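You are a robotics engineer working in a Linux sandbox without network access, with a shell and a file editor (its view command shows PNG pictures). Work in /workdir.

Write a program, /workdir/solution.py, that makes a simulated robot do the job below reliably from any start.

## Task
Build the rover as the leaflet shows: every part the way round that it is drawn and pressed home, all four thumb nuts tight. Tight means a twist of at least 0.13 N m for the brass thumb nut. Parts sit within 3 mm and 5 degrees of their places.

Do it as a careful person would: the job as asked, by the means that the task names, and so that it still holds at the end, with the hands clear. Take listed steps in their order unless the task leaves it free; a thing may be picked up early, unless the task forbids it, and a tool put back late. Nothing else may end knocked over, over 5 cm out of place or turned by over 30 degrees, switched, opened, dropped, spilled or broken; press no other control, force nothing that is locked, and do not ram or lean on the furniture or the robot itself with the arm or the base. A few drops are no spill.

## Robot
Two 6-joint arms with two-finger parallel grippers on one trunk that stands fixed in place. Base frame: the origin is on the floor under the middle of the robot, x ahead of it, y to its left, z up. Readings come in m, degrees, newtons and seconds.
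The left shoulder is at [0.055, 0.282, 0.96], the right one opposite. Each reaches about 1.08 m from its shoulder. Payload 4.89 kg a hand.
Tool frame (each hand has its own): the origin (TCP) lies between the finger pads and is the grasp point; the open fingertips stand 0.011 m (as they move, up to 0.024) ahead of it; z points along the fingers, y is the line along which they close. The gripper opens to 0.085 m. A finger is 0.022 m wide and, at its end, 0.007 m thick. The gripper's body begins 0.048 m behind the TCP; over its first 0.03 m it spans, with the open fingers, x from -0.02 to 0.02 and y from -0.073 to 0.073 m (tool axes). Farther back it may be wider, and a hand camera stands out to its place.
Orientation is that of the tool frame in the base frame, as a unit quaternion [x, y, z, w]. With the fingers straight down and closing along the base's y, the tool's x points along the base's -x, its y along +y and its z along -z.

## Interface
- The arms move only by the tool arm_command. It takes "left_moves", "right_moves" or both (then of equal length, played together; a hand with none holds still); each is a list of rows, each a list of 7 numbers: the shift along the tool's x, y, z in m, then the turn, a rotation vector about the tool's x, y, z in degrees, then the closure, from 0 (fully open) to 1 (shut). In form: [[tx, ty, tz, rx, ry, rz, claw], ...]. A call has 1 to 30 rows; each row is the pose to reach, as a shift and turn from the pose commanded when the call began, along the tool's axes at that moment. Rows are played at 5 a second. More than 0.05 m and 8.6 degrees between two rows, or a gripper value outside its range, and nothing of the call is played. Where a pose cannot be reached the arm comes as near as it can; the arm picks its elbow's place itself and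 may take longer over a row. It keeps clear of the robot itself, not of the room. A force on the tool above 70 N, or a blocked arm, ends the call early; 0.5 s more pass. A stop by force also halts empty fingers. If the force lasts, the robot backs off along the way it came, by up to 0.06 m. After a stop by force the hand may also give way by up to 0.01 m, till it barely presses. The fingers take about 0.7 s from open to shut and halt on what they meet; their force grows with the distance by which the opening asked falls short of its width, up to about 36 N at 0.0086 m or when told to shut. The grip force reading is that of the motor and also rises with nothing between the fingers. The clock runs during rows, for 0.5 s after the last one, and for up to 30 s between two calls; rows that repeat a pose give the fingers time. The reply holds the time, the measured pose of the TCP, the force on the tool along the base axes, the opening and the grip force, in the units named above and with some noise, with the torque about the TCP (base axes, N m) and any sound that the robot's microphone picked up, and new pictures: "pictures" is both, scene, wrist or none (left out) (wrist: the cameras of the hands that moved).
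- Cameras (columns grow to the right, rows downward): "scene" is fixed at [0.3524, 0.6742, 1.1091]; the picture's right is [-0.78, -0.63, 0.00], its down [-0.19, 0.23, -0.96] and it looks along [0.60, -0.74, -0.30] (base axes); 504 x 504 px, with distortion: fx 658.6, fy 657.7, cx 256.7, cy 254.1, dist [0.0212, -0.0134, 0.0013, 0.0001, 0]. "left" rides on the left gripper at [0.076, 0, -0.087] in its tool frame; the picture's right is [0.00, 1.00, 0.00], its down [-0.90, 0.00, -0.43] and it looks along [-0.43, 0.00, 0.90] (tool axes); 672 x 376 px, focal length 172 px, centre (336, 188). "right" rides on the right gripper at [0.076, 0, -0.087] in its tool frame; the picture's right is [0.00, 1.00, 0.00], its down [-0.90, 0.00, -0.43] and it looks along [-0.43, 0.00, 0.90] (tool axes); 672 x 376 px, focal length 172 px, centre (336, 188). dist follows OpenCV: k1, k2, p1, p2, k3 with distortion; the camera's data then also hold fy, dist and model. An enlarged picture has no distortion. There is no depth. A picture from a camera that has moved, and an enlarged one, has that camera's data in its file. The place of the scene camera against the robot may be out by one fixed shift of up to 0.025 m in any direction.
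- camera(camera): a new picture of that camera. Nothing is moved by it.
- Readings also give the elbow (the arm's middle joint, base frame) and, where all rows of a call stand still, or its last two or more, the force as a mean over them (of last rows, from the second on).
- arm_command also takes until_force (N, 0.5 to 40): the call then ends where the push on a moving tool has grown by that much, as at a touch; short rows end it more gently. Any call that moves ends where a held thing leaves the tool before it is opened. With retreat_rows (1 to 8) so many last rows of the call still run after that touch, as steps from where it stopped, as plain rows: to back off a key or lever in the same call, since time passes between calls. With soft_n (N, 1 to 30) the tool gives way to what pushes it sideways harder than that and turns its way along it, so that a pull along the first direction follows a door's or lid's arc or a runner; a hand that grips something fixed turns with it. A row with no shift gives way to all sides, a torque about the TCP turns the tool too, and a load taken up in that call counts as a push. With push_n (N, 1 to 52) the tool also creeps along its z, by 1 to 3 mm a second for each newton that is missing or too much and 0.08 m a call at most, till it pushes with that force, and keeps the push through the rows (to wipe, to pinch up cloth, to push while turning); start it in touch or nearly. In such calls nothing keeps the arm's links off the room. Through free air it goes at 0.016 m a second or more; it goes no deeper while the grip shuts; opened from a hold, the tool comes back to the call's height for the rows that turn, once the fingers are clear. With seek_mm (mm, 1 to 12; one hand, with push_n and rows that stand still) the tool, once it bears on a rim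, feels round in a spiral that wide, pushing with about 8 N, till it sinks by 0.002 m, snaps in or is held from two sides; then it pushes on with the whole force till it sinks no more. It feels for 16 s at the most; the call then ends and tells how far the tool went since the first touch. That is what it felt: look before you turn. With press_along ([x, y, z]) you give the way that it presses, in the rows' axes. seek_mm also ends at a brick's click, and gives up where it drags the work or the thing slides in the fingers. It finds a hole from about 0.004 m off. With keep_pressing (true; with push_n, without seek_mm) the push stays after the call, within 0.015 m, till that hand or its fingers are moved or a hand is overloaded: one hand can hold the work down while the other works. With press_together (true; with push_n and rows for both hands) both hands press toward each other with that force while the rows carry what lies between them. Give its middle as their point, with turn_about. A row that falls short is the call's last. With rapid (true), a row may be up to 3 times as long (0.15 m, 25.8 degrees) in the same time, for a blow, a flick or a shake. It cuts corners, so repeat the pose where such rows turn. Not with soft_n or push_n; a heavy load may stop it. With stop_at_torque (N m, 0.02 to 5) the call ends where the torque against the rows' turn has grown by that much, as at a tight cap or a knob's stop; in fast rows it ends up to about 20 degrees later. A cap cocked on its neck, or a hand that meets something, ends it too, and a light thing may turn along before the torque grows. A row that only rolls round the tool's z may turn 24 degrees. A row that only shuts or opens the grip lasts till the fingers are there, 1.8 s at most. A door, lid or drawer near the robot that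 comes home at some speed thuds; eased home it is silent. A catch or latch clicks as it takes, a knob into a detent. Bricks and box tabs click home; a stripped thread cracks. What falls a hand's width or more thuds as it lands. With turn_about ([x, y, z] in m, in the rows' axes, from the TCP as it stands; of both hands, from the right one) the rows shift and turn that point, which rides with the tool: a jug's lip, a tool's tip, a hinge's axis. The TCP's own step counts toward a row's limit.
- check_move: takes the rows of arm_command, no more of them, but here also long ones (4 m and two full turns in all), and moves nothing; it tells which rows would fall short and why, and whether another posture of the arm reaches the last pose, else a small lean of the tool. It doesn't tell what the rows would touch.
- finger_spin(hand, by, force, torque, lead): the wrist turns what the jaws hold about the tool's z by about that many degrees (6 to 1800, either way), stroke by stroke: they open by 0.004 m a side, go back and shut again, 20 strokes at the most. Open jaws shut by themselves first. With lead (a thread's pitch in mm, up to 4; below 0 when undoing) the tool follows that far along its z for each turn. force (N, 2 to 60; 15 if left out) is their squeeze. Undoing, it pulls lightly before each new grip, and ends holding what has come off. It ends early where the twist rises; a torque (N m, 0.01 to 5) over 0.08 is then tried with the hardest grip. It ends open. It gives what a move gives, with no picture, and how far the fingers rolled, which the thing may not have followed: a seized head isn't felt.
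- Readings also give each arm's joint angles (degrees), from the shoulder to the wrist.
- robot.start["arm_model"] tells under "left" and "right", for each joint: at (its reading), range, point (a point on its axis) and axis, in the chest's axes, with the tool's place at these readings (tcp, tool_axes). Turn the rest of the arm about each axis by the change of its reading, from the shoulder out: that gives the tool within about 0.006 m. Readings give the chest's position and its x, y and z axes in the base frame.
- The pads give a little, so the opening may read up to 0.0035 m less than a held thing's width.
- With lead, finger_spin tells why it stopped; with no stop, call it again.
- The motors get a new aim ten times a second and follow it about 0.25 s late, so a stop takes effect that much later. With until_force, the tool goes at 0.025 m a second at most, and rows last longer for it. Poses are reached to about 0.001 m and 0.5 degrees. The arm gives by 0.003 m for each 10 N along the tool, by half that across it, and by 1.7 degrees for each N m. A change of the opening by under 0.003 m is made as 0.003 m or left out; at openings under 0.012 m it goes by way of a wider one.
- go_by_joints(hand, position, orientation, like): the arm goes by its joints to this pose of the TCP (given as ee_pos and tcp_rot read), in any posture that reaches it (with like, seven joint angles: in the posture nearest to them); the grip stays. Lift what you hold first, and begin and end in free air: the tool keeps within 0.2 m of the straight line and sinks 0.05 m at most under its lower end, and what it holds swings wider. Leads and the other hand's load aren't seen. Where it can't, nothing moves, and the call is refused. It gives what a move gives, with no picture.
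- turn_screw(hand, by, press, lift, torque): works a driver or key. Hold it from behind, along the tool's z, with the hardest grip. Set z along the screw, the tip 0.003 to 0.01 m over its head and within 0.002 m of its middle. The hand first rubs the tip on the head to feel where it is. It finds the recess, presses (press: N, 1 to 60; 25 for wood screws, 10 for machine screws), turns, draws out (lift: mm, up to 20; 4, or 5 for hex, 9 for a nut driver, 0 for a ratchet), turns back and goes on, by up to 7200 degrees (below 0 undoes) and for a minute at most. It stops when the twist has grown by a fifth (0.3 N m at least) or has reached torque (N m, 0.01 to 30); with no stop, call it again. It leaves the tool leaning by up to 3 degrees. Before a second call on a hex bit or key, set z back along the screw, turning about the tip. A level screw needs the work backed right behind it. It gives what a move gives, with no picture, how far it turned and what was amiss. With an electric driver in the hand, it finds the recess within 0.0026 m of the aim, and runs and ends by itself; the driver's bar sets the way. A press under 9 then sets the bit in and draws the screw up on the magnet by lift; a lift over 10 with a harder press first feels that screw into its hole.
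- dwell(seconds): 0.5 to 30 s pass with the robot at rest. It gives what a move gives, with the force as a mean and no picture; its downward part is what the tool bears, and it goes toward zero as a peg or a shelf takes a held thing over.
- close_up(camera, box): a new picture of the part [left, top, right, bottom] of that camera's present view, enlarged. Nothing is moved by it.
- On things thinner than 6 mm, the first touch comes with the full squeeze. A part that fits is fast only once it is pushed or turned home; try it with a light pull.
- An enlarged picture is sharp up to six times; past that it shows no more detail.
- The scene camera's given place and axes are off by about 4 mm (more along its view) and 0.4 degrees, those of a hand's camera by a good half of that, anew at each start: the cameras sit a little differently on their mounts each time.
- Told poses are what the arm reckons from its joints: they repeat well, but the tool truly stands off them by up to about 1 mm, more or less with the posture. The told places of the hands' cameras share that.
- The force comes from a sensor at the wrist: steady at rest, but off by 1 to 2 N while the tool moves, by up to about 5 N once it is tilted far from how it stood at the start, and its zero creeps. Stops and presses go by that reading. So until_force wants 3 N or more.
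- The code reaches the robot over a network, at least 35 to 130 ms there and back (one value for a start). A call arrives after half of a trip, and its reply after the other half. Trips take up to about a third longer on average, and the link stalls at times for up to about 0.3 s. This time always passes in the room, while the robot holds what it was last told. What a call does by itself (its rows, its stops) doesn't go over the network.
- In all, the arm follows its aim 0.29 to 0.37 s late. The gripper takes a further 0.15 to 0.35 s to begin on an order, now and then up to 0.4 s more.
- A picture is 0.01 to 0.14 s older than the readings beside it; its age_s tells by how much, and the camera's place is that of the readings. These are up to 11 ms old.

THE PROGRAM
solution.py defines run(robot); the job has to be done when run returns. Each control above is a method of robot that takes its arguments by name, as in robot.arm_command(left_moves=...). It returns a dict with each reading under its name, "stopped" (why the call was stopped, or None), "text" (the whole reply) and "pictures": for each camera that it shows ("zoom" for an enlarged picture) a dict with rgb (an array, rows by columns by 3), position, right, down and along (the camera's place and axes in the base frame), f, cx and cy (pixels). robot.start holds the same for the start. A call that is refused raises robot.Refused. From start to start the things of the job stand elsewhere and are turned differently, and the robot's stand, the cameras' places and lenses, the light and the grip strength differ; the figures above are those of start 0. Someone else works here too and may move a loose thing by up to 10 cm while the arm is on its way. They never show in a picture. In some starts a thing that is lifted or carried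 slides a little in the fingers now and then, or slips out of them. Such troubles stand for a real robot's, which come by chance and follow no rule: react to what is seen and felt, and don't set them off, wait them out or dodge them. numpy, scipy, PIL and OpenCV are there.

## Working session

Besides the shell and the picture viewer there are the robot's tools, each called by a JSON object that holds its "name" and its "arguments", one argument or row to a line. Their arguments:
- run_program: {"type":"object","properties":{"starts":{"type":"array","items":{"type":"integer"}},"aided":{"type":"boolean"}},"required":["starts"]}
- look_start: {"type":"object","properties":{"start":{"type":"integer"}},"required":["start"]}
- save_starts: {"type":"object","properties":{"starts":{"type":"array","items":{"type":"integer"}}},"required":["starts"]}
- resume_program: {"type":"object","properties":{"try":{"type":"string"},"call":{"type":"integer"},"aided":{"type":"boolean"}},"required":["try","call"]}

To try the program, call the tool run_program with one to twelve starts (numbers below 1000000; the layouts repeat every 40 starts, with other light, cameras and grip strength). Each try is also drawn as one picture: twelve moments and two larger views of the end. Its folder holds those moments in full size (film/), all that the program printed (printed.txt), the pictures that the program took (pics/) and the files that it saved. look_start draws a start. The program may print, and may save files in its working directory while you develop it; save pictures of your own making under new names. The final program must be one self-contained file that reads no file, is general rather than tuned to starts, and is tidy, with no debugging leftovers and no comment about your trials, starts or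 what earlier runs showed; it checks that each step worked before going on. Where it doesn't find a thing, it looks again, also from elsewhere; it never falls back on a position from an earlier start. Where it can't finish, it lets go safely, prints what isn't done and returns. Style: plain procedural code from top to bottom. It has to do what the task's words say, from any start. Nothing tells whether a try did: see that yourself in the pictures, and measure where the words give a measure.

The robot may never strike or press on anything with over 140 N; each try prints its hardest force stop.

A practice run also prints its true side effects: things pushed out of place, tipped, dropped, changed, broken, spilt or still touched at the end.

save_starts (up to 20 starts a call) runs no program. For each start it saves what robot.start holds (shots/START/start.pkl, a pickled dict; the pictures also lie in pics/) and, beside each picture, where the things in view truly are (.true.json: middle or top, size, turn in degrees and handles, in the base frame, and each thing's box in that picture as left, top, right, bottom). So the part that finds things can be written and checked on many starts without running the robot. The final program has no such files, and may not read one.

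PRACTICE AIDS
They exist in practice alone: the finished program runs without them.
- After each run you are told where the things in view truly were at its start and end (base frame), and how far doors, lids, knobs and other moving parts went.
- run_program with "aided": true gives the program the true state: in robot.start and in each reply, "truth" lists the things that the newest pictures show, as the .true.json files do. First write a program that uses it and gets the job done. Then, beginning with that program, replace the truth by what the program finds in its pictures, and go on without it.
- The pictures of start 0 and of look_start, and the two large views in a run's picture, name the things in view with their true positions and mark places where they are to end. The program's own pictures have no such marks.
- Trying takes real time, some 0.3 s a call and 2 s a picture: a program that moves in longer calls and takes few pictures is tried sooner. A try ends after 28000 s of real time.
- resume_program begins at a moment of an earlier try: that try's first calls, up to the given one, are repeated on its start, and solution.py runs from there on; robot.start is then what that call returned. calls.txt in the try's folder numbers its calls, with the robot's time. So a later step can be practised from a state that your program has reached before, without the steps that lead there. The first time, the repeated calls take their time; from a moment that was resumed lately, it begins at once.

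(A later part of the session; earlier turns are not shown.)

{"name": "run_program", "arguments": {
  "starts": [92,94,95,98,106,111,112,113,115,114,131,133]
}}

```text
start 92: the program ran to its end; ended at 1342 s after 768 calls; force stops 0; side effects: none; picture: runs/046_start92/film.png
truly, at the start (base frame, m): rover chassis middle [0.821, 0.053, 0.767], turned -111.0 degrees; orange nine volt battery middle [0.766, 0.357, 0.753], turned -91.0 degrees; white spacer middle [0.687, 0.395, 0.754], turned 118.0 degrees; white spacer middle [0.839, 0.168, 0.754], turned -131.0 degrees; white spacer middle [0.739, 0.168, 0.754], turned 69.0 degrees; white spacer middle [0.823, 0.206, 0.759], turned -71.0 degrees; teal deck middle [0.914, 0.307, 0.764], turned -1.0 degrees; red-ended gear motor middle [0.762, 0.224, 0.756], turned -91.0 degrees; rover wheel middle [0.764, 0.28, 0.773], turned -93.0 degrees; blue-ended gear motor middle [0.717, -0.085, 0.751], turned -164.0 degrees; rover wheel middle [0.757, -0.208, 0.773], turned -90.0 degrees; red bumper middle [0.733, -0.173, 0.752], turned -120.0 degrees; brass thumb nut middle [0.775, -0.095, 0.745], turned -135.0 degrees; brass thumb nut middle [0.829, -0.152, 0.75], turned -83.0 degrees; brass thumb nut middle [0.952, -0.283, 0.75], turned 161.0 degrees; brass thumb nut middle [0.984, -0.175, 0.748], turned -130.0 degrees
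truly, at the end (base frame, m): rover chassis middle [0.802, 0.024, 0.767], turned -5.0 degrees; orange nine volt battery middle [0.805, 0.049, 0.765], turned -5.0 degrees; white spacer middle [0.772, 0.103, 0.771], turned -141.0 degrees; white spacer middle [0.762, -0.015, 0.771], turned 105.0 degrees; white spacer middle [0.846, 0.097, 0.771], turned 129.0 degrees; teal deck middle [0.804, 0.032, 0.792], turned -5.0 degrees; red-ended gear motor middle [0.764, 0.053, 0.768], turned -5.0 degrees; rover wheel middle [0.745, 0.035, 0.769], turned 86.0 degrees; blue-ended gear motor middle [0.845, 0.046, 0.768], turned -5.0 degrees; rover wheel middle [0.861, 0.025, 0.769], turned -100.0 degrees; red bumper middle [0.796, -0.052, 0.767], turned -5.0 degrees; brass thumb nut middle [0.762, -0.015, 0.793], turned 67.0 degrees; brass thumb nut middle [0.836, -0.021, 0.793], turned -123.0 degrees; brass thumb nut middle [0.846, 0.096, 0.793], turned 89.0 degrees; brass thumb nut middle [0.772, 0.103, 0.793], turned -143.0 degrees; red driver board middle [0.804, 0.038, 0.8], turned -5.0 degrees
Mishap: the bumper rests on the rim of its socket
Mishap: the nut slipped in the fingers
The rover is built.

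start 94: the program ran to its end; ended at 1210 s after 677 calls; force stops 0; side effects: none; picture: runs/046_start94/film.png
truly, at the start (base frame, m): rover chassis middle [0.9, 0.063, 0.767], turned 1.0 degrees; orange nine volt battery middle [0.787, 0.344, 0.753], turned -149.0 degrees; white spacer middle [0.851, 0.41, 0.754], turned -6.0 degrees; white spacer middle [0.864, 0.32, 0.759], turned -91.0 degrees; white spacer middle [0.89, 0.222, 0.759], turned -104.0 degrees; white spacer middle [0.879, 0.192, 0.759], turned -44.0 degrees; teal deck middle [0.982, 0.264, 0.764], turned 8.0 degrees; red-ended gear motor middle [0.797, 0.211, 0.756], turned -91.0 degrees; rover wheel middle [0.798, 0.267, 0.773], turned -92.0 degrees; blue-ended gear motor middle [0.796, -0.159, 0.756], turned -93.0 degrees; rover wheel middle [0.793, -0.215, 0.773], turned -90.0 degrees; red bumper middle [0.895, -0.156, 0.752], turned -28.0 degrees; brass thumb nut middle [0.957, -0.102, 0.745], turned 50.0 degrees; brass thumb nut middle [0.739, -0.004, 0.745], turned 15.0 degrees; brass thumb nut middle [0.957, -0.314, 0.75], turned -124.0 degrees; brass thumb nut middle [0.877, -0.267, 0.75], turned -117.0 degrees
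truly, at the end (base frame, m): rover chassis middle [0.822, 0.066, 0.767], turned 176.0 degrees; orange nine volt battery middle [0.82, 0.04, 0.765], turned 175.0 degrees; white spacer middle [0.788, 0.11, 0.771], turned -32.0 degrees; white spacer middle [0.862, 0.104, 0.771], turned -171.0 degrees; white spacer middle [0.779, -0.007, 0.771], turned 130.0 degrees; white spacer middle [0.854, -0.013, 0.771], turned -139.0 degrees; teal deck middle [0.821, 0.057, 0.792], turned 176.0 degrees; red-ended gear motor middle [0.861, 0.037, 0.768], turned 176.0 degrees; rover wheel middle [0.763, 0.064, 0.769], turned 96.0 degrees; blue-ended gear motor middle [0.779, 0.043, 0.768], turned 176.0 degrees; rover wheel middle [0.879, 0.056, 0.769], turned 115.0 degrees; red bumper middle [0.827, 0.142, 0.767], turned -4.0 degrees; brass thumb nut middle [0.779, -0.007, 0.793], turned -87.0 degrees; brass thumb nut middle [0.861, 0.105, 0.793], turned -149.0 degrees; brass thumb nut middle [0.788, 0.11, 0.793], turned 160.0 degrees; brass thumb nut middle [0.853, -0.013, 0.793], turned -93.0 degrees
Mishap: the fingers missed the spacer
The rover is built.

start 95: the program ran to its end; ended at 1478 s after 778 calls; force stops 1, the hardest at 70 N; side effects: none; picture: runs/046_start95/film.png
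truly, at the start (base frame, m): rover chassis middle [0.923, 0.014, 0.767], turned 98.0 degrees; orange nine volt battery middle [0.827, 0.339, 0.753], turned -84.0 degrees; white spacer middle [0.951, 0.411, 0.754], turned 22.0 degrees; white spacer middle [0.791, 0.379, 0.759], turned 17.0 degrees; white spacer middle [0.831, 0.171, 0.754], turned 131.0 degrees; white spacer middle [0.883, 0.252, 0.759], turned -96.0 degrees; teal deck middle [0.957, 0.298, 0.764], turned 0.0 degrees; red-ended gear motor middle [0.807, 0.212, 0.756], turned -90.0 degrees; rover wheel middle [0.807, 0.268, 0.773], turned -91.0 degrees; blue-ended gear motor middle [0.76, 0.002, 0.751], turned 104.0 degrees; rover wheel middle [0.807, -0.208, 0.773], turned -85.0 degrees; red bumper middle [0.919, -0.093, 0.747], turned -179.0 degrees; brass thumb nut middle [0.736, -0.186, 0.748], turned -158.0 degrees; brass thumb nut middle [0.801, -0.139, 0.75], turned 161.0 degrees; brass thumb nut middle [0.902, -0.286, 0.75], turned 5.0 degrees; brass thumb nut middle [0.819, -0.259, 0.75], turned -67.0 degrees
truly, at the end (base frame, m): rover chassis middle [0.824, 0.028, 0.767], turned -2.0 degrees; orange nine volt battery middle [0.825, 0.055, 0.765], turned -2.0 degrees; white spacer middle [0.785, -0.012, 0.771], turned -33.0 degrees; white spacer middle [0.79, 0.105, 0.771], turned 52.0 degrees; white spacer middle [0.864, 0.103, 0.771], turned -178.0 degrees; teal deck middle [0.825, 0.036, 0.792], turned -2.0 degrees; red-ended gear motor middle [0.784, 0.056, 0.768], turned -2.0 degrees; rover wheel middle [0.766, 0.036, 0.769], turned 93.0 degrees; blue-ended gear motor middle [0.866, 0.052, 0.768], turned -2.0 degrees; rover wheel middle [0.882, 0.032, 0.769], turned 90.0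 degrees; brass thumb nut middle [0.79, 0.106, 0.793], turned 145.0 degrees; brass thumb nut middle [0.785, -0.012, 0.793], turned -178.0 degrees; brass thumb nut middle [0.859, -0.015, 0.793], turned -73.0 degrees; brass thumb nut middle [0.864, 0.103, 0.793], turned -106.0 degrees; red driver board middle [0.825, 0.042, 0.801], turned -2.0 degrees; range sensor middle [0.822, -0.035, 0.804], turned -1.0 degrees
Mishap: the rover is not where it was
The rover is built.

start 98: the program ran to its end; ended at 1151 s after 618 calls; force stops 0; side effects: none; picture: runs/046_start98/film.png
truly, at the start (base frame, m): rover chassis middle [0.743, 0.091, 0.767], turned 126.0 degrees; orange nine volt battery middle [0.691, 0.422, 0.753], turned -66.0 degrees; white spacer middle [0.856, 0.473, 0.746], turned -11.0 degrees; white spacer middle [0.936, 0.397, 0.754], turned 100.0 degrees; white spacer middle [0.704, 0.219, 0.754], turned -137.0 degrees; white spacer middle [0.772, 0.219, 0.754], turned -175.0 degrees; teal deck middle [0.857, 0.348, 0.764], turned 0.0 degrees; red-ended gear motor middle [0.707, 0.262, 0.756], turned -90.0 degrees; rover wheel middle [0.707, 0.318, 0.773], turned -93.0 degrees; blue-ended gear motor middle [0.843, -0.043, 0.751], turned 97.0 degrees; rover wheel middle [0.707, -0.158, 0.773], turned -88.0 degrees; red bumper middle [0.773, -0.165, 0.752], turned 92.0 degrees; brass thumb nut middle [0.638, -0.04, 0.745], turned 91.0 degrees; brass thumb nut middle [0.769, -0.089, 0.75], turned -34.0 degrees; brass thumb nut middle [0.737, -0.299, 0.748], turned 19.0 degrees; brass thumb nut middle [0.781, -0.234, 0.75], turned 51.0 degrees
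truly, at the end (base frame, m): rover chassis middle [0.73, 0.042, 0.767], turned 179.0 degrees; orange nine volt battery middle [0.729, 0.016, 0.765], turned 179.0 degrees; white spacer middle [0.766, -0.034, 0.771], turned -135.0 degrees; white spacer middle [0.692, -0.033, 0.771], turned 24.0 degrees; white spacer middle [0.694, 0.085, 0.771], turned -134.0 degrees; white spacer middle [0.768, 0.084, 0.771], turned 166.0 degrees; teal deck middle [0.73, 0.034, 0.792], turned 179.0 degrees; red-ended gear motor middle [0.77, 0.016, 0.768], turned 179.0 degrees; rover wheel middle [0.672, 0.038, 0.769], turned -105.0 degrees; blue-ended gear motor middle [0.688, 0.017, 0.768], turned 179.0 degrees; rover wheel middle [0.788, 0.035, 0.769], turned 92.0 degrees; red bumper middle [0.731, 0.118, 0.767], turned -1.0 degrees; brass thumb nut middle [0.694, 0.085, 0.793], turned -26.0 degrees; brass thumb nut middle [0.768, 0.084, 0.793], turned -120.0 degrees; brass thumb nut middle [0.691, -0.033, 0.793], turned 7.0 degrees; brass thumb nut middle [0.765, -0.034, 0.793], turned 81.0 degrees
The rover is built.

start 106: the program ran to its end; ended at 1307 s after 697 calls; force stops 0; side effects: none; picture: runs/046_start106/film.png
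truly, at the start (base frame, m): rover chassis middle [0.828, 0.017, 0.767], turned 16.0 degrees; orange nine volt battery middle [0.78, 0.359, 0.753], turned 110.0 degrees; white spacer middle [0.733, 0.395, 0.759], turned -70.0 degrees; white spacer middle [0.938, 0.403, 0.754], turned -105.0 degrees; white spacer middle [0.999, 0.257, 0.746], turned -91.0 degrees; white spacer middle [0.84, 0.376, 0.759], turned 84.0 degrees; teal deck middle [0.905, 0.272, 0.764], turned -11.0 degrees; red-ended gear motor middle [0.724, 0.222, 0.756], turned -116.0 degrees; rover wheel middle [0.752, 0.272, 0.773], turned -104.0 degrees; blue-ended gear motor middle [0.686, 0.001, 0.751], turned -128.0 degrees; rover wheel middle [0.757, -0.208, 0.773], turned -89.0 degrees; red bumper middle [0.695, -0.098, 0.747], turned 0.0 degrees; brass thumb nut middle [0.902, -0.209, 0.75], turned -128.0 degrees; brass thumb nut middle [0.887, -0.107, 0.745], turned 78.0 degrees; brass thumb nut middle [0.814, -0.351, 0.745], turned 57.0 degrees; brass thumb nut middle [0.867, -0.322, 0.75], turned 78.0 degrees
truly, at the end (base frame, m): rover chassis middle [0.798, 0.049, 0.767], turned -2.0 degrees; white spacer middle [0.838, 0.125, 0.771], turned -164.0 degrees; white spacer middle [0.834, 0.006, 0.771], turned -124.0 degrees; white spacer middle [0.764, 0.127, 0.771], turned -78.0 degrees; white spacer middle [0.76, 0.009, 0.771], turned -1.0 degrees; teal deck middle [0.799, 0.057, 0.792], turned -2.0 degrees; red-ended gear motor middle [0.758, 0.077, 0.768], turned -2.0 degrees; rover wheel middle [0.741, 0.057, 0.769], turned -93.0 degrees; blue-ended gear motor middle [0.84, 0.074, 0.768], turned -2.0 degrees; rover wheel middle [0.857, 0.054, 0.769], turned 90.0 degrees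; red bumper middle [0.796, -0.026, 0.767], turned -2.0 degrees; brass thumb nut middle [0.838, 0.124, 0.793], turned 159.0 degrees; brass thumb nut middle [0.834, 0.006, 0.793], turned -111.0 degrees; brass thumb nut middle [0.76, 0.009, 0.793], turned 74.0 degrees; brass thumb nut middle [0.764, 0.127, 0.793], turned -12.0 degrees; red driver board middle [0.8, 0.064, 0.8], turned -2.0 degrees
Mishap: the rover is not where it was
The rover is built.

start 111: the program ran to its end; ended at 1286 s after 693 calls; force stops 0; side effects: none; picture: runs/046_start111/film.png
truly, at the start (base frame, m): rover chassis middle [0.791, 0.087, 0.767], turned 98.0 degrees; orange nine volt battery middle [0.698, 0.351, 0.753], turned -92.0 degrees; white spacer middle [0.772, 0.275, 0.759], turned 84.0 degrees; white spacer middle [0.784, 0.193, 0.759], turned -158.0 degrees; white spacer middle [0.696, 0.393, 0.759], turned -106.0 degrees; white spacer middle [0.667, 0.393, 0.759], turned 79.0 degrees; teal deck middle [0.884, 0.292, 0.764], turned -174.0 degrees; red-ended gear motor middle [0.694, 0.218, 0.756], turned -92.0 degrees; rover wheel middle [0.695, 0.274, 0.773], turned -93.0 degrees; blue-ended gear motor middle [0.688, -0.028, 0.751], turned -154.0 degrees; rover wheel middle [0.716, -0.209, 0.773], turned -91.0 degrees; red bumper middle [0.917, -0.185, 0.753], turned 84.0 degrees; brass thumb nut middle [0.87, -0.163, 0.75], turned 44.0 degrees; brass thumb nut middle [0.721, -0.144, 0.75], turned 0.0 degrees; brass thumb nut middle [0.821, -0.35, 0.748], turned 101.0 degrees; brass thumb nut middle [0.867, -0.291, 0.75], turned 169.0 degrees
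truly, at the end (base frame, m): rover chassis middle [0.733, 0.02, 0.767], turned 57.0 degrees; orange nine volt battery middle [0.712, 0.035, 0.765], turned 56.0 degrees; white spacer middle [0.789, 0.028, 0.771], turned 54.0 degrees; white spacer middle [0.689, 0.093, 0.771], turned -173.0 degrees; white spacer middle [0.649, 0.032, 0.771], turned -148.0 degrees; white spacer middle [0.748, -0.033, 0.771], turned 41.0 degrees; teal deck middle [0.727, 0.025, 0.792], turned 57.0 degrees; red-ended gear motor middle [0.689, 0.0, 0.768], turned 57.0 degrees; rover wheel middle [0.76, 0.072, 0.769], turned 144.0 degrees; blue-ended gear motor middle [0.734, 0.069, 0.768], turned 57.0 degrees; rover wheel middle [0.696, -0.025, 0.769], turned -32.0 degrees; red bumper middle [0.796, -0.021, 0.767], turned 57.0 degrees; brass thumb nut middle [0.788, 0.028, 0.793], turned 24.0 degrees; brass thumb nut middle [0.748, -0.034, 0.793], turned -167.0 degrees; brass thumb nut middle [0.649, 0.031, 0.793], turned 114.0 degrees; brass thumb nut middle [0.69, 0.093, 0.793], turned 109.0 degrees
Mishap: the bumper cannot be brought to its seat from where it lay
The rover is built.

start 112: the program ran to its end; ended at 682 s after 534 calls; force stops 0; side effects: none; picture: runs/046_start112/film.png
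truly, at the start (base frame, m): rover chassis middle [0.868, 0.041, 0.767], turned -24.0 degrees; orange nine volt battery middle [0.735, 0.323, 0.753], turned 76.0 degrees; white spacer middle [0.944, 0.19, 0.759], turned 70.0 degrees; white spacer middle [1.005, 0.266, 0.746], turned 90.0 degrees; white spacer middle [0.697, 0.409, 0.754], turned 82.0 degrees; white spacer middle [0.811, 0.338, 0.759], turned 153.0 degrees; teal deck middle [0.907, 0.298, 0.764], turned 0.0 degrees; red-ended gear motor middle [0.757, 0.212, 0.756], turned -90.0 degrees; rover wheel middle [0.757, 0.268, 0.773], turned -92.0 degrees; blue-ended gear motor middle [0.728, 0.003, 0.751], turned -100.0 degrees; rover wheel middle [0.757, -0.208, 0.773], turned -88.0 degrees; red bumper middle [0.867, -0.148, 0.752], turned 163.0 degrees; brass thumb nut middle [0.722, -0.162, 0.75], turned 70.0 degrees; brass thumb nut middle [0.704, -0.073, 0.745], turned 138.0 degrees; brass thumb nut middle [0.862, -0.281, 0.75], turned -40.0 degrees; brass thumb nut middle [0.955, -0.314, 0.75], turned 51.0 degrees
truly, at the end (base frame, m): rover chassis middle [0.776, 0.046, 0.767], turned 0.0 degrees; orange nine volt battery middle [0.776, 0.072, 0.765], turned 0.0 degrees; white spacer middle [0.944, 0.19, 0.759], turned 70.0 degrees; white spacer middle [1.005, 0.266, 0.746], turned 90.0 degrees; white spacer middle [0.697, 0.409, 0.754], turned 82.0 degrees; white spacer middle [0.811, 0.338, 0.759], turned 153.0 degrees; teal deck middle [0.907, 0.298, 0.764], turned 0.0 degrees; red-ended gear motor middle [0.757, 0.212, 0.756], turned -90.0 degrees; rover wheel middle [0.757, 0.268, 0.773], turned -89.0 degrees; blue-ended gear motor middle [0.845, -0.411, 0.751], turned -90.0 degrees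; rover wheel middle [0.757, -0.208, 0.773], turned -88.0 degrees; red bumper middle [0.776, -0.068, 0.749], turned -174.0 degrees; brass thumb nut middle [0.722, -0.162, 0.75], turned 70.0 degrees; brass thumb nut middle [0.704, -0.073, 0.745], turned 138.0 degrees; brass thumb nut middle [0.862, -0.281, 0.75], turned -40.0 degrees; brass thumb nut middle [0.955, -0.314, 0.75], turned 51.0 degrees
The catch of the bumper was not heard to take.
Mishap: the bumper is not home
Mishap: the bumper cannot be brought to its seat from where it lay
Mishap: the bumper cannot be brought to its seat from where it lay
Mishap: the bumper cannot be brought to its seat from where it lay
Mishap: the bumper cannot be brought to its seat from where it lay
Mishap: the bumper cannot be brought to its seat from where it lay
Mishap: the bumper cannot be brought to its seat from where it lay
Mishap: the bumper cannot be brought to its seat from where it lay
Mishap: the bumper cannot be brought to its seat from where it lay
Mishap: the bumper cannot be brought to its seat from where it lay
Stopped, as it went wrong 10 times. Not built in: bumper, red motor, blue motor, wheel, spacer, deck, nut, board, sensor, lamp

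start 113: the program ran to its end; ended at 1387 s after 777 calls; force stops 0; side effects: none; picture: runs/046_start113/film.png
truly, at the start (base frame, m): rover chassis middle [0.861, -0.004, 0.767], turned 88.0 degrees; orange nine volt battery middle [0.807, 0.295, 0.753], turned -90.0 degrees; white spacer middle [0.888, 0.288, 0.759], turned -123.0 degrees; white spacer middle [0.858, 0.233, 0.759], turned -35.0 degrees; white spacer middle [0.98, 0.121, 0.754], turned 19.0 degrees; white spacer middle [0.799, 0.256, 0.759], turned 76.0 degrees; teal deck middle [1.033, 0.289, 0.759], turned -112.0 degrees; red-ended gear motor middle [0.807, 0.162, 0.756], turned -90.0 degrees; rover wheel middle [0.807, 0.218, 0.773], turned -92.0 degrees; blue-ended gear motor middle [0.807, -0.202, 0.756], turned -90.0 degrees; rover wheel middle [0.807, -0.258, 0.773], turned -87.0 degrees; red bumper middle [0.9, -0.138, 0.747], turned -10.0 degrees; brass thumb nut middle [0.756, -0.109, 0.745], turned 113.0 degrees; brass thumb nut middle [0.872, -0.247, 0.75], turned 84.0 degrees; brass thumb nut middle [0.995, -0.35, 0.75], turned -111.0 degrees; brass thumb nut middle [0.767, -0.337, 0.75], turned -128.0 degrees
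truly, at the end (base frame, m): rover chassis middle [0.828, 0.016, 0.767], turned -3.0 degrees; orange nine volt battery middle [0.83, 0.041, 0.765], turned -2.0 degrees; white spacer middle [0.79, -0.025, 0.771], turned 144.0 degrees; white spacer middle [0.863, -0.028, 0.771], turned 12.0 degrees; white spacer middle [0.868, 0.09, 0.771], turned 4.0 degrees; teal deck middle [0.829, 0.023, 0.792], turned -3.0 degrees; red-ended gear motor middle [0.789, 0.044, 0.768], turned -3.0 degrees; rover wheel middle [0.771, 0.024, 0.769], turned -100.0 degrees; blue-ended gear motor middle [0.87, 0.04, 0.768], turned -3.0 degrees; rover wheel middle [0.886, 0.019, 0.769], turned -125.0 degrees; red bumper middle [0.825, -0.06, 0.767], turned -3.0 degrees; brass thumb nut middle [0.79, -0.024, 0.793], turned 19.0 degrees; brass thumb nut middle [0.795, 0.093, 0.793], turned 45.0 degrees; brass thumb nut middle [0.863, -0.028, 0.793], turned 152.0 degrees; brass thumb nut middle [0.869, 0.09, 0.793], turned 151.0 degrees; red driver board middle [0.83, 0.03, 0.8], turned -3.0 degrees
Mishap: the rover is not where it was
The rover is built.

start 115: the program ran to its end; ended at 1717 s after 1027 calls; force stops 0; side effects: none; picture: runs/046_start115/film.png
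truly, at the start (base frame, m): rover chassis middle [0.891, 0.041, 0.767], turned -129.0 degrees; orange nine volt battery middle [0.785, 0.343, 0.753], turned -122.0 degrees; white spacer middle [0.835, 0.168, 0.754], turned -127.0 degrees; white spacer middle [0.877, 0.309, 0.759], turned 100.0 degrees; white spacer middle [0.743, 0.395, 0.759], turned -127.0 degrees; white spacer middle [0.886, 0.239, 0.759], turned -2.0 degrees; teal deck middle [0.966, 0.252, 0.764], turned -174.0 degrees; red-ended gear motor middle [0.794, 0.223, 0.756], turned -90.0 degrees; rover wheel middle [0.793, 0.279, 0.773], turned -91.0 degrees; blue-ended gear motor middle [0.791, -0.157, 0.756], turned -91.0 degrees; rover wheel middle [0.79, -0.213, 0.773], turned -90.0 degrees; red bumper middle [0.871, -0.147, 0.752], turned 174.0 degrees; brass thumb nut middle [0.749, -0.044, 0.745], turned 130.0 degrees; brass thumb nut middle [0.965, -0.109, 0.745], turned -122.0 degrees; brass thumb nut middle [0.991, -0.242, 0.75], turned -70.0 degrees; brass thumb nut middle [0.931, -0.304, 0.75], turned -156.0 degrees
truly, at the end (base frame, m): rover chassis middle [0.814, -0.007, 0.767], turned 179.0 degrees; orange nine volt battery middle [0.813, -0.034, 0.765], turned 179.0 degrees; white spacer middle [0.85, -0.084, 0.771], turned -125.0 degrees; white spacer middle [0.852, 0.034, 0.771], turned 32.0 degrees; white spacer middle [0.778, 0.035, 0.771], turned -135.0 degrees; white spacer middle [0.776, -0.082, 0.771], turned -114.0 degrees; teal deck middle [0.814, -0.016, 0.792], turned 179.0 degrees; red-ended gear motor middle [0.854, -0.034, 0.768], turned 179.0 degrees; rover wheel middle [0.756, -0.012, 0.769], turned -102.0 degrees; blue-ended gear motor middle [0.772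, -0.032, 0.768], turned 179.0 degrees; rover wheel middle [0.872, -0.014, 0.769], turned -100.0 degrees; red bumper middle [0.815, 0.069, 0.767], turned 179.0 degrees; brass thumb nut middle [0.775, -0.082, 0.793], turned 14.0 degrees; brass thumb nut middle [0.778, 0.036, 0.793], turned 135.0 degrees; brass thumb nut middle [0.852, 0.034, 0.793], turned -132.0 degrees; brass thumb nut middle [0.849, -0.084, 0.793], turned -144.0 degrees
Mishap: the battery slipped in the fingers
Mishap: the battery slipped in the fingers
Mishap: the bumper cannot be brought to its seat from where it lay
Mishap: the bumper slipped in the fingers
Mishap: the bumper slipped in the fingers
Mishap: the nut slipped in the fingers
The rover is built.

start 114: the program ran to its end; ended at 1119 s after 608 calls; force stops 0; side effects: none; picture: runs/046_start114/film.png
truly, at the start (base frame, m): rover chassis middle [0.649, 0.04, 0.767], turned -95.0 degrees; orange nine volt battery middle [0.543, 0.36, 0.753], turned -89.0 degrees; white spacer middle [0.758, 0.173, 0.754], turned -2.0 degrees; white spacer middle [0.541, 0.401, 0.759], turned 148.0 degrees; white spacer middle [0.604, 0.367, 0.759], turned -52.0 degrees; white spacer middle [0.49, 0.372, 0.759], turned 84.0 degrees; teal deck middle [0.712, 0.314, 0.764], turned 12.0 degrees; red-ended gear motor middle [0.529, 0.242, 0.756], turned -89.0 degrees; rover wheel middle [0.543, 0.283, 0.773], turned -91.0 degrees; blue-ended gear motor middle [0.592, -0.159, 0.756], turned -98.0 degrees; rover wheel middle [0.557, -0.208, 0.773], turned -92.0 degrees; red bumper middle [0.633, -0.09, 0.747], turned 15.0 degrees; brass thumb nut middle [0.716, -0.131, 0.751], turned -70.0 degrees; brass thumb nut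 middle [0.667, -0.216, 0.75], turned -62.0 degrees; brass thumb nut middle [0.718, -0.248, 0.75], turned 65.0 degrees; brass thumb nut middle [0.75, -0.304, 0.75], turned 171.0 degrees
truly, at the end (base frame, m): rover chassis middle [0.598, 0.022, 0.767], turned 13.0 degrees; orange nine volt battery middle [0.592, 0.048, 0.765], turned 13.0 degrees; white spacer middle [0.571, -0.027, 0.771], turned 55.0 degrees; white spacer middle [0.545, 0.087, 0.771], turned 56.0 degrees; white spacer middle [0.644, -0.011, 0.771], turned 180.0 degrees; white spacer middle [0.618, 0.104, 0.771], turned 42.0 degrees; teal deck middle [0.597, 0.03, 0.792], turned 13.0 degrees; red-ended gear motor middle [0.552, 0.038, 0.768], turned 13.0 degrees; rover wheel middle [0.653, 0.041, 0.769], turned -76.0 degrees; blue-ended gear motor middle [0.632, 0.056, 0.768], turned 13.0 degrees; rover wheel middle [0.54, 0.015, 0.769], turned -55.0 degrees; red bumper middle [0.615, -0.052, 0.767], turned 13.0 degrees; brass thumb nut middle [0.545, 0.088, 0.793], turned 178.0 degrees; brass thumb nut middle [0.617, 0.104, 0.793], turned -105.0 degrees; brass thumb nut middle [0.644, -0.011, 0.793], turned 16.0 degrees; brass thumb nut middle [0.571, -0.027, 0.793], turned 80.0 degrees
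The rover is built.

start 131: the program ran to its end; ended at 1124 s after 597 calls; force stops 0; side effects: none; picture: runs/046_start131/film.png
truly, at the start (base frame, m): rover chassis middle [0.82, 0.087, 0.767], turned -46.0 degrees; orange nine volt battery middle [0.817, 0.354, 0.753], turned 168.0 degrees; white spacer middle [0.766, 0.243, 0.759], turned -30.0 degrees; white spacer middle [0.785, 0.271, 0.759], turned 23.0 degrees; white spacer middle [0.637, 0.281, 0.754], turned 177.0 degrees; white spacer middle [0.797, 0.219, 0.754], turned -66.0 degrees; teal deck middle [0.935, 0.408, 0.759], turned -102.0 degrees; red-ended gear motor middle [0.707, 0.262, 0.756], turned -90.0 degrees; rover wheel middle [0.707, 0.318, 0.773], turned -88.0 degrees; blue-ended gear motor middle [0.732, -0.114, 0.756], turned -92.0 degrees; rover wheel middle [0.73, -0.17, 0.773], turned -92.0 degrees; red bumper middle [0.813, -0.15, 0.756], turned -92.0 degrees; brass thumb nut middle [0.889, -0.099, 0.751], turned 57.0 degrees; brass thumb nut middle [0.906, -0.174, 0.75], turned -72.0 degrees; brass thumb nut middle [0.882, -0.237, 0.75], turned 169.0 degrees; brass thumb nut middle [0.821, -0.272, 0.75], turned -152.0 degrees
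truly, at the end (base frame, m): rover chassis middle [0.747, 0.033, 0.767], turned 178.0 degrees; orange nine volt battery middle [0.746, 0.006, 0.765], turned 178.0 degrees; white spacer middle [0.785, 0.073, 0.771], turned -78.0 degrees; white spacer middle [0.707, -0.042, 0.771], turned -64.0 degrees; white spacer middle [0.782, -0.044, 0.771], turned 89.0 degrees; white spacer middle [0.711, 0.075, 0.771], turned -58.0 degrees; teal deck middle [0.747, 0.024, 0.792], turned 178.0 degrees; red-ended gear motor middle [0.787, 0.005, 0.768], turned 178.0 degrees; rover wheel middle [0.804, 0.025, 0.769], turned -91.0 degrees; blue-ended gear motor middle [0.705, 0.008, 0.768], turned 178.0 degrees; rover wheel middle [0.689, 0.029, 0.769], turned -88.0 degrees; red bumper middle [0.749, 0.108, 0.767], turned 178.0 degrees; brass thumb nut middle [0.707, -0.042, 0.793], turned 30.0 degrees; brass thumb nut middle [0.785, 0.073, 0.793], turned -145.0 degrees; brass thumb nut middle [0.711, 0.076, 0.793], turned 89.0 degrees; brass thumb nut middle [0.781, -0.045, 0.793], turned -115.0 degrees
The rover is built.

start 133: the program ran to its end; ended at 1148 s after 621 calls; force stops 0; side effects: none; picture: runs/046_start133/film.png
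truly, at the start (base frame, m): rover chassis middle [0.797, 0.109, 0.767], turned -21.0 degrees; orange nine volt battery middle [0.765, 0.437, 0.753], turned -12.0 degrees; white spacer middle [0.685, 0.335, 0.754], turned -95.0 degrees; white spacer middle [0.958, 0.262, 0.759], turned 141.0 degrees; white spacer middle [0.922, 0.289, 0.759], turned 57.0 degrees; white spacer middle [0.825, 0.422, 0.759], turned -26.0 degrees; teal deck middle [0.945, 0.396, 0.763], turned -74.0 degrees; red-ended gear motor middle [0.752, 0.286, 0.756], turned -92.0 degrees; rover wheel middle [0.755, 0.342, 0.773], turned -92.0 degrees; blue-ended gear motor middle [0.714, -0.03, 0.751], turned 93.0 degrees; rover wheel middle [0.757, -0.158, 0.773], turned -89.0 degrees; red bumper middle [0.84, -0.135, 0.756], turned -90.0 degrees; brass thumb nut middle [0.658, -0.092, 0.745], turned -38.0 degrees; brass thumb nut middle [0.897, -0.178, 0.75], turned -6.0 degrees; brass thumb nut middle [0.87, -0.241, 0.75], turned 156.0 degrees; brass thumb nut middle [0.963, -0.299, 0.748], turned -12.0 degrees
truly, at the end (base frame, m): rover chassis middle [0.777, 0.093, 0.767], turned -3.0 degrees; orange nine volt battery middle [0.778, 0.119, 0.765], turned -3.0 degrees; white spacer middle [0.739, 0.052, 0.771], turned -124.0 degrees; white spacer middle [0.813, 0.049, 0.771], turned 119.0 degrees; white spacer middle [0.817, 0.168, 0.771], turned -117.0 degrees; white spacer middle [0.744, 0.17, 0.771], turned 151.0 degrees; teal deck middle [0.778, 0.101, 0.792], turned -3.0 degrees; red-ended gear motor middle [0.737, 0.121, 0.768], turned -3.0 degrees; rover wheel middle [0.835, 0.097, 0.769], turned -91.0 degrees; blue-ended gear motor middle [0.819, 0.117, 0.768], turned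 -2.0 degrees; rover wheel middle [0.72, 0.102, 0.769], turned -89.0 degrees; red bumper middle [0.774, 0.017, 0.767], turned 178.0 degrees; brass thumb nut middle [0.818, 0.167, 0.793], turned -96.0 degrees; brass thumb nut middle [0.738, 0.053, 0.793], turned -73.0 degrees; brass thumb nut middle [0.744, 0.171, 0.793], turned -159.0 degrees; brass thumb nut middle [0.812, 0.049, 0.793], turned -53.0 degrees
The rover is built.
```

```bash
cd /workdir && grep -n "" runs/046_start112/log.txt | sed -n 1,75p | cut -c1-220
```

```text
1:  11 c10 calibrated left [-2.1 -0.7  4.5] [ 0.1 -0.1  0.4] [867.8  41.  740. ] [155.9  -0.    0. ] [0.55 0.51 0.51]
2:  23 c17 calibrated right [ 2.5 -0.8 -2.7] [ 0.  -0.1 -0. ] [867.8  41.4 740. ] [155.7   0.   -0. ] [0.49 0.55 0.51]
3:  31 c44 rover in stock [868.8  39.2 740. ] [156.   0.   0.] [0.46 0.46]
4:  31 c44 stock tan 42 lea 42 whi 30 cha 46 dec 47 whe 70 whe 49 red 58 blu 52 bat 65 boa 37 bum 55 sen 42 lam 45 nut 51 nut 49 nut 42 nut 40 spa 47 spa 44 spa 38 | doubtful
5:  31 c44 === MARK get_bearings cpu 32 real 148
6:  67 c49 examine chassis [868.8  39.2 740. ] [156.   0.   0.] -> [867.7  41.1 740.9] [155.9  -0.   -0. ] [0.52]
7:  67 c49 site [4.41 4.47 4.47] [775.   49.2 740. ] [-180.    0.    0.] 8.73222379030085 32.0
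8:  75 c53 examine blue motor [728.    4.9 738. ] [79.5  0.3  0. ] -> [728.3   2.7 740.4] [79.9 -0.   0. ] [0.7]
9:  75 c53 clear away blue motor [ 845.  -410.8  740. ] [90.  0.  0.]
10:  83 c56 pick blue motor right width 19.0 33.0 last look [-0.3  0.2 -0.1] [-0.  0.  0.] 0.73
11:  85 c57   >  {'right_moves': 8, 'until_force': 6} F[0.0, 0.1, -0.1] T[-0.01, -0.03, 0.0] o33.7 
12:  86 c58 gripped [-0.2  0.2  0.3] [ 0.   0.3 -0.1] 18.7
13:  94 c61 hold blue motor [ 0.  -0.3  0.1] [ 0.1  0.1 -0.2] 0.70 slid [-0.2 -0.3  0.2] [ 0.1  0.1 -0.4] 0.70
14:  97 c62   >  {'right_moves': 9, 'until_force': 8} F[-0.6, 0.1, 2.3] T[0.03, -0.17, 0.0] o18.7 
15:  97 c62 put down [ 0.2 -0.1 -0.2] [-0.  0.  0.]
16: 103 c66 pick chassis left width 32.0 37.0 last look [-0.3  0.2 -0.7] [-0.  0.  0.] 0.63
17: 105 c67   >  {'left_moves': 8, 'until_force': 6} F[-0.2, -0.3, 0.2] T[0.05, -0.04, 0.0] o36.4 
18: 107 c68 gripped [-0.7 -0.5  0.8] [-0.   0.   0.3] 32.0
19: 111 c71 hold chassis [-0.  -0.9 -0.2] [-0.1 -0.3 -0.2] 0.60 slid [-0.  -0.9 -0.3] [-0.1 -0.3 -0.2] 0.61
20: 114 c72   >  {'left_moves': 9, 'until_force': 8} F[-0.2, -0.3, 1.9] T[0.04, -0.19, -0.01] o32.0 
21: 114 c72 put down [1.  0.1 0.3] [-0.  0.  0.]
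22: 117 c74 === MARK place_chassis cpu 40 real 319
23: 124 c80 print [0.91 0.87 0.91] True
24: 124 c80 examine battery [736.4 320.8 745.9] [-104.2   -0.1   -0.5] -> [735.6 322.5 745.7] [-103.8   -2.    -3.4] [0.54]
25: 124 c80 plan left 6.1 0 tilts [4, 0] [-0.   0.  27.9] [-180.    0.  180.]
26: 127 c82 pick battery left width 48 62 last look [ 0.4  0.1 -0.7] [-0.  0.  0.] 0.65
27: 130 c83   >  {'left_moves': 8, 'until_force': 6} F[0.1, -0.2, 0.1] T[0.03, 0.01, 0.0] o61.2 
28: 132 c84 gripped [-0.1 -0.1  0.6] [ 0.  -0.2 -0.2] 48.4
29: 133 c85 === MARK held cpu 41 real 354
30: 137 c87 hold battery [ 1.  -1.4  0.7] [-0.4  0.2  1.1] 0.67 slid [-0.5 -1.2  2. ] [-0.2  0.4 -3.5] 0.71
31: 137 c88 rover [776.9  48.8 740.2] [179.9  -0.3   0.2] 0.59
32: 140 c90 hold battery [ 1.1 -1.4  0.4] [-0.3  0.3  0.2] 0.67 slid [-0.3 -1.3  1.6] [-0.2  0.4 -4.3] 0.71
33: 140 c91 rover [776.8  48.6 740.3] [180.   -0.4   0.2] 0.58
34: 140 c91 lined up [-0.13 -0.09 11.16]
35: 143 c92   >  {'left_moves': 5, 'until_force': 12} F[-0.2, -0.4, 0.7] T[0.08, -0.04, 0.0] o48.1 stopped in row 5
36: 143 c92 went in [-0.42  0.17  5.95] [-0.2, -0.4, 0.7]
37: 160 c93   >  {'left_moves': 6, 'push_n': 10, 'seek_mm': 3} F[1.9, 1.2, 5.3] T[0.03, 0.02, 0.0] o48.1 the left tool went since the first touch: [-0.0023, -0.0035, -0.0046]
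38: 160 c93 sought [2.58 3.58 1.39] [1.9, 1.2, 5.3]
39: 162 c94   >  {'left_moves': 8, 'push_n': 35} F[-4.4, 5.0, 34.5] T[-0.06, 0.05, -0.04] o48.4 
40: 162 c94 pressed at [  0.4 -23.6  44.6] [ 179.6    0.5 -179.1]
41: 164 c95   >  {'left_moves': 4, 'push_n': 2} F[0.1, -0.1, 3.1] T[-0.03, -0.03, 0.01] o48.4 
42: 164 c95 pressed [ 3.33  3.9  -0.83] [0.1, -0.1, 3.1]
43: 166 c97 easiest left 0.9166666666666666 1.0190104335151307
44: 168 c99 rover [775.2  45.7 740.2] [-179.6   -0.3    0. ] 0.59
45: 171 c100   >  {'left_moves': 7, 'until_force': 8} F[0.0, -0.2, -0.2] T[0.03, -0.01, 0.0] o0.0 
46: 173 c101   >  {'left_moves': 10, 'push_n': 42} F[-12.0, 5.0, 42.6] T[0.14, 0.32, 0.0] o0.0 
47: 175 c103 rover [775.6  45.7 740. ] [-179.7   -0.4    0. ] 0.58
48: 175 c104 seated [0.1 0.5 0.2] [-0.1 -0.4 -0.1] 0.76 []
49: 175 c104 === MARK battery cpu 44 real 478
50: 183 c109 examine bumper [ 866.  -150.3  756.4] [ -33.3   86.1 -163.6] -> [ 866.1 -150.9  752.4] [-16.3  83.4 179.3] [0.6 0.6]
51: 183 c109 plan right 20.6 None tilts [45, 45] [11.5 20.   3. ] [135. -90.   0.]
52: 192 c111 pick bumper right width 18 27.0 last look [0.4 0.1 0.1] [-0.  0.  0.] 0.73
53: 195 c112   >  {'right_moves': 8, 'until_force': 6} F[-0.3, -0.2, 0.2] T[0.03, 0.08, 0.01] o26.8 
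54: 196 c113 gripped [ 0.  -0.1  0.4] [ 0.1  0.3 -0.1] 18.4
55: 201 c116 hold bumper [ 0.6 -0.5  0.1] [-0.5  0.4  0.1] 0.77 slid [ 0.7 -0.5  0.2] [-0.5  0.3 -0.2] 0.78
56: 204 c117   >  {'right_moves': 9, 'until_force': 8} F[-0.5, -0.6, 2.6] T[0.01, 0.04, 0.01] o18.4 
57: 204 c117 put down [ 0.3 -0.1 -0.3] [-0.  0.  0.]
58: 211 c123 examine bumper [915.3 -37.9 781.7] [ 89.6  -0.2 -90.1] -> [915.  -37.9 781.2] [ 85.9   0.  -90. ] [0.73]
59: 211 c123 plan right 6.3 0 tilts [60, 30] [35.7  0.  22.8] [-180.    0.  150.]
60: 217 c125 pick bumper right width 15 29 last look [-0.5  0.2 -0.2] [-0.  0.  0.] 0.66
61: 219 c126   >  {'right_moves': 8, 'until_force': 6} F[-3.6, -0.9, 0.5] T[0.03, -0.27, -0.42] o28.8 
62: 220 c127 gripped [-0.3 -0.5  0.3] [-0.1  0.2 -0.4] 15.1
63: 222 c128 === MARK held cpu 49 real 571
64: 226 c130 hold bumper [ 0.2 -0.2  0. ] [0.  0.  0.1] 0.34 slid [ 0.  -0.7  3.4] [ 0.3  0.2 -0.1] 0.78
65: 226 c131 rover [774.9  46.2 740.4] [-180.    -0.2    0.1] 0.56
66: 227 c133 hold bumper [-0. -0.  0.] [0.  0.1 0.1] 0.74 slid [-0.5  0.   1. ] [ 0.1  0.1 -0.6] 0.75
67: 227 c134 rover [774.7  46.3 740.4] [-180.    -0.2    0.2] 0.48
68: 227 c134 lined up [-0.43  0.59 11.07]
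69: 230 c135   >  {'right_moves': 5, 'until_force': 12} F[-1.2, -1.6, 4.6] T[-0.03, -0.07, -0.03] o15.1 
70: 230 c135 went in [-0.8   0.15  2.17] [-1.2, -1.6, 4.6]
71: 230 c135 pressed [-0.8   0.15  2.17] [-1.2, -1.6, 4.6]
72: 233 c138 rover [775.2  46.5 740.2] [-179.8   -0.2    0.2] 0.55
73: 233 c138 steadying left room 70 tilt 32 [ 3.13 25.01]
74: 241 c141   >  {'left_moves': 5, 'until_force': 5} F[0.2, -0.9, 0.3] T[0.08, -0.04, -0.05] o0.0 stopped in row 5
75: 243 c142   >  {'left_moves': 6, 'push_n': 24, 'keep_pressing': True} F[-5.9, 0.2, 23.8] T[0.01, -0.06, -0.08] o0.0 
```

```bash
cd /workdir && for s in 95 106 113; do echo == $s; grep -B7 -A3 "TROUBLE" runs/046_start$s/log.txt | cut -c1-200; done; grep -n "force\|stopped" runs/046_start95/calls.txt | grep -i "70\|stop" | head
```

```text
== 95
1366 c711   >  {'left_moves': 10, 'push_n': 44} F[-8.6, 4.1, 44.5] T[-0.04, 0.5, -0.05] o0.0 stops so far: 1, the hardest at 70 N
1366 c711 pushed [  6.9   1.  -27.5] [-0.3 -1.1 -1.5] [-8.9  4.3 44.2] [ 0.2 -1.4 -0.1]
1369 c712   >  {'left_moves': 10, 'push_n': 44} F[2.6, -0.9, 42.7] T[-0.07, 0.36, 0.0] o0.0 stops so far: 1, the hardest at 70 N
1370 c713   >  {'left_moves': 4} F[0.0, -0.5, 0.5] T[0.07, 0.0, 0.0] o0.0 stops so far: 1, the hardest at 70 N
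1370 c713 easiest left 0.9166666666666666 0.9538548140341563
1372 c714   >  {'left_moves': 3, 'rapid': True} F[0.4, -0.8, 0.5] T[0.13, 0.06, -0.02] o0.0 stops so far: 1, the hardest at 70 N
1372 c715 rover [823.7  22.4 739.7] [173.6  -0.    0. ] 0.14
1372 c715 TROUBLE the rover is not where it was
1372 c715 === MARK trouble cpu 160 real 4171
1378 c716   >  {'left_moves': 8, 'right_moves': 8, 'rapid': True} F[0.6, 0.5, 0.8] T[-0.07, 0.11, -0.03] o85.1 F[0.2, -1.1, 0.1] T[0.13, 0.02, 0.01] o84.8 stops so far: 1, the hardest at 70 N
1381 c725   >  {'left_moves': 3, 'right_moves': 3, 'rapid': True} F[-0.2, 0.0, 1.2] T[0.01, -0.02, -0.01] o85.1 F[0.4, -1.1, -0.1] T[0.14, 0.05, 0.01] o84.8 stops so far: 1, the hardest at 70 N
== 106
1163 c599   >  {'left_moves': 8, 'until_force': 6} F[-1.5, 0.2, -1.7] T[0.01, -0.3, -0.02] o58.4 
1166 c600 gripped [ 0.5 -0.2 -0. ] [ 0.2  0.1 -0.1] 44.8
1167 c601 === MARK held cpu 130 real 3554
1170 c603 hold sensor [-0.1 -0.   0.2] [ 0.  -0.1  0.3] 0.49 slid [-0.4 -0.   0.6] [ 0.  -0.1  0.3] 0.49
1170 c604 rover [798.4  47.8 739.9] [178.5  -0.    0. ] 0.30
1175 c606 hold sensor [-0.1 -0.   0.1] [ 0.1 -0.1  0.2] 0.42 slid [-0.5 -0.   0.7] [ 0.1 -0.1  0.3] 0.43
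1175 c607 rover [799.2  47.6 740.4] [178.    0.1   0. ] 0.12
1175 c607 TROUBLE the rover is not where it was
1175 c607 === MARK trouble cpu 136 real 3571
1185 c609   >  {'left_moves': 12, 'until_force': 8} F[-1.7, 2.7, 2.2] T[-0.35, -0.13, -0.05] o44.8 
1185 c609 put down [ 0.1 -0.3  1. ] [-0.  0.  0.]
== 113
1232 c664   >  {'left_moves': 8, 'until_force': 6} F[0.5, -1.1, 1.1] T[0.13, 0.15, 0.08] o49.2 
1234 c665 gripped [-0.7  0.3  0.6] [-0.1  0.2  0. ] 44.9
1235 c666 === MARK held cpu 144 real 3603
1238 c668 hold sensor [-0.1  0.   0.1] [-0.2  0.2  0.1] 0.49 slid [-0.2  0.   0.4] [-0.2  0.2  0.2] 0.49
1238 c669 rover [828.3  14.8 740.3] [177.6   0.1   0. ] 0.38
1242 c671 hold sensor [-0.1  0.   0.1] [-0.2  0.1  0.1] 0.43 slid [-0.2  0.   0.5] [-0.2  0.2  0.3] 0.43
1242 c672 rover [828.6  14.9 740.4] [177.5   0.1   0. ] 0.13
1242 c672 TROUBLE the rover is not where it was
1242 c672 === MARK trouble cpu 150 real 3621
1252 c674   >  {'left_moves': 12, 'until_force': 8} F[0.7, 1.5, 4.2] T[-0.08, 0.02, -0.06] o44.9 
1252 c674 put down [ 0.3 -0.1  0.3] [-0.  0.  0.]
```

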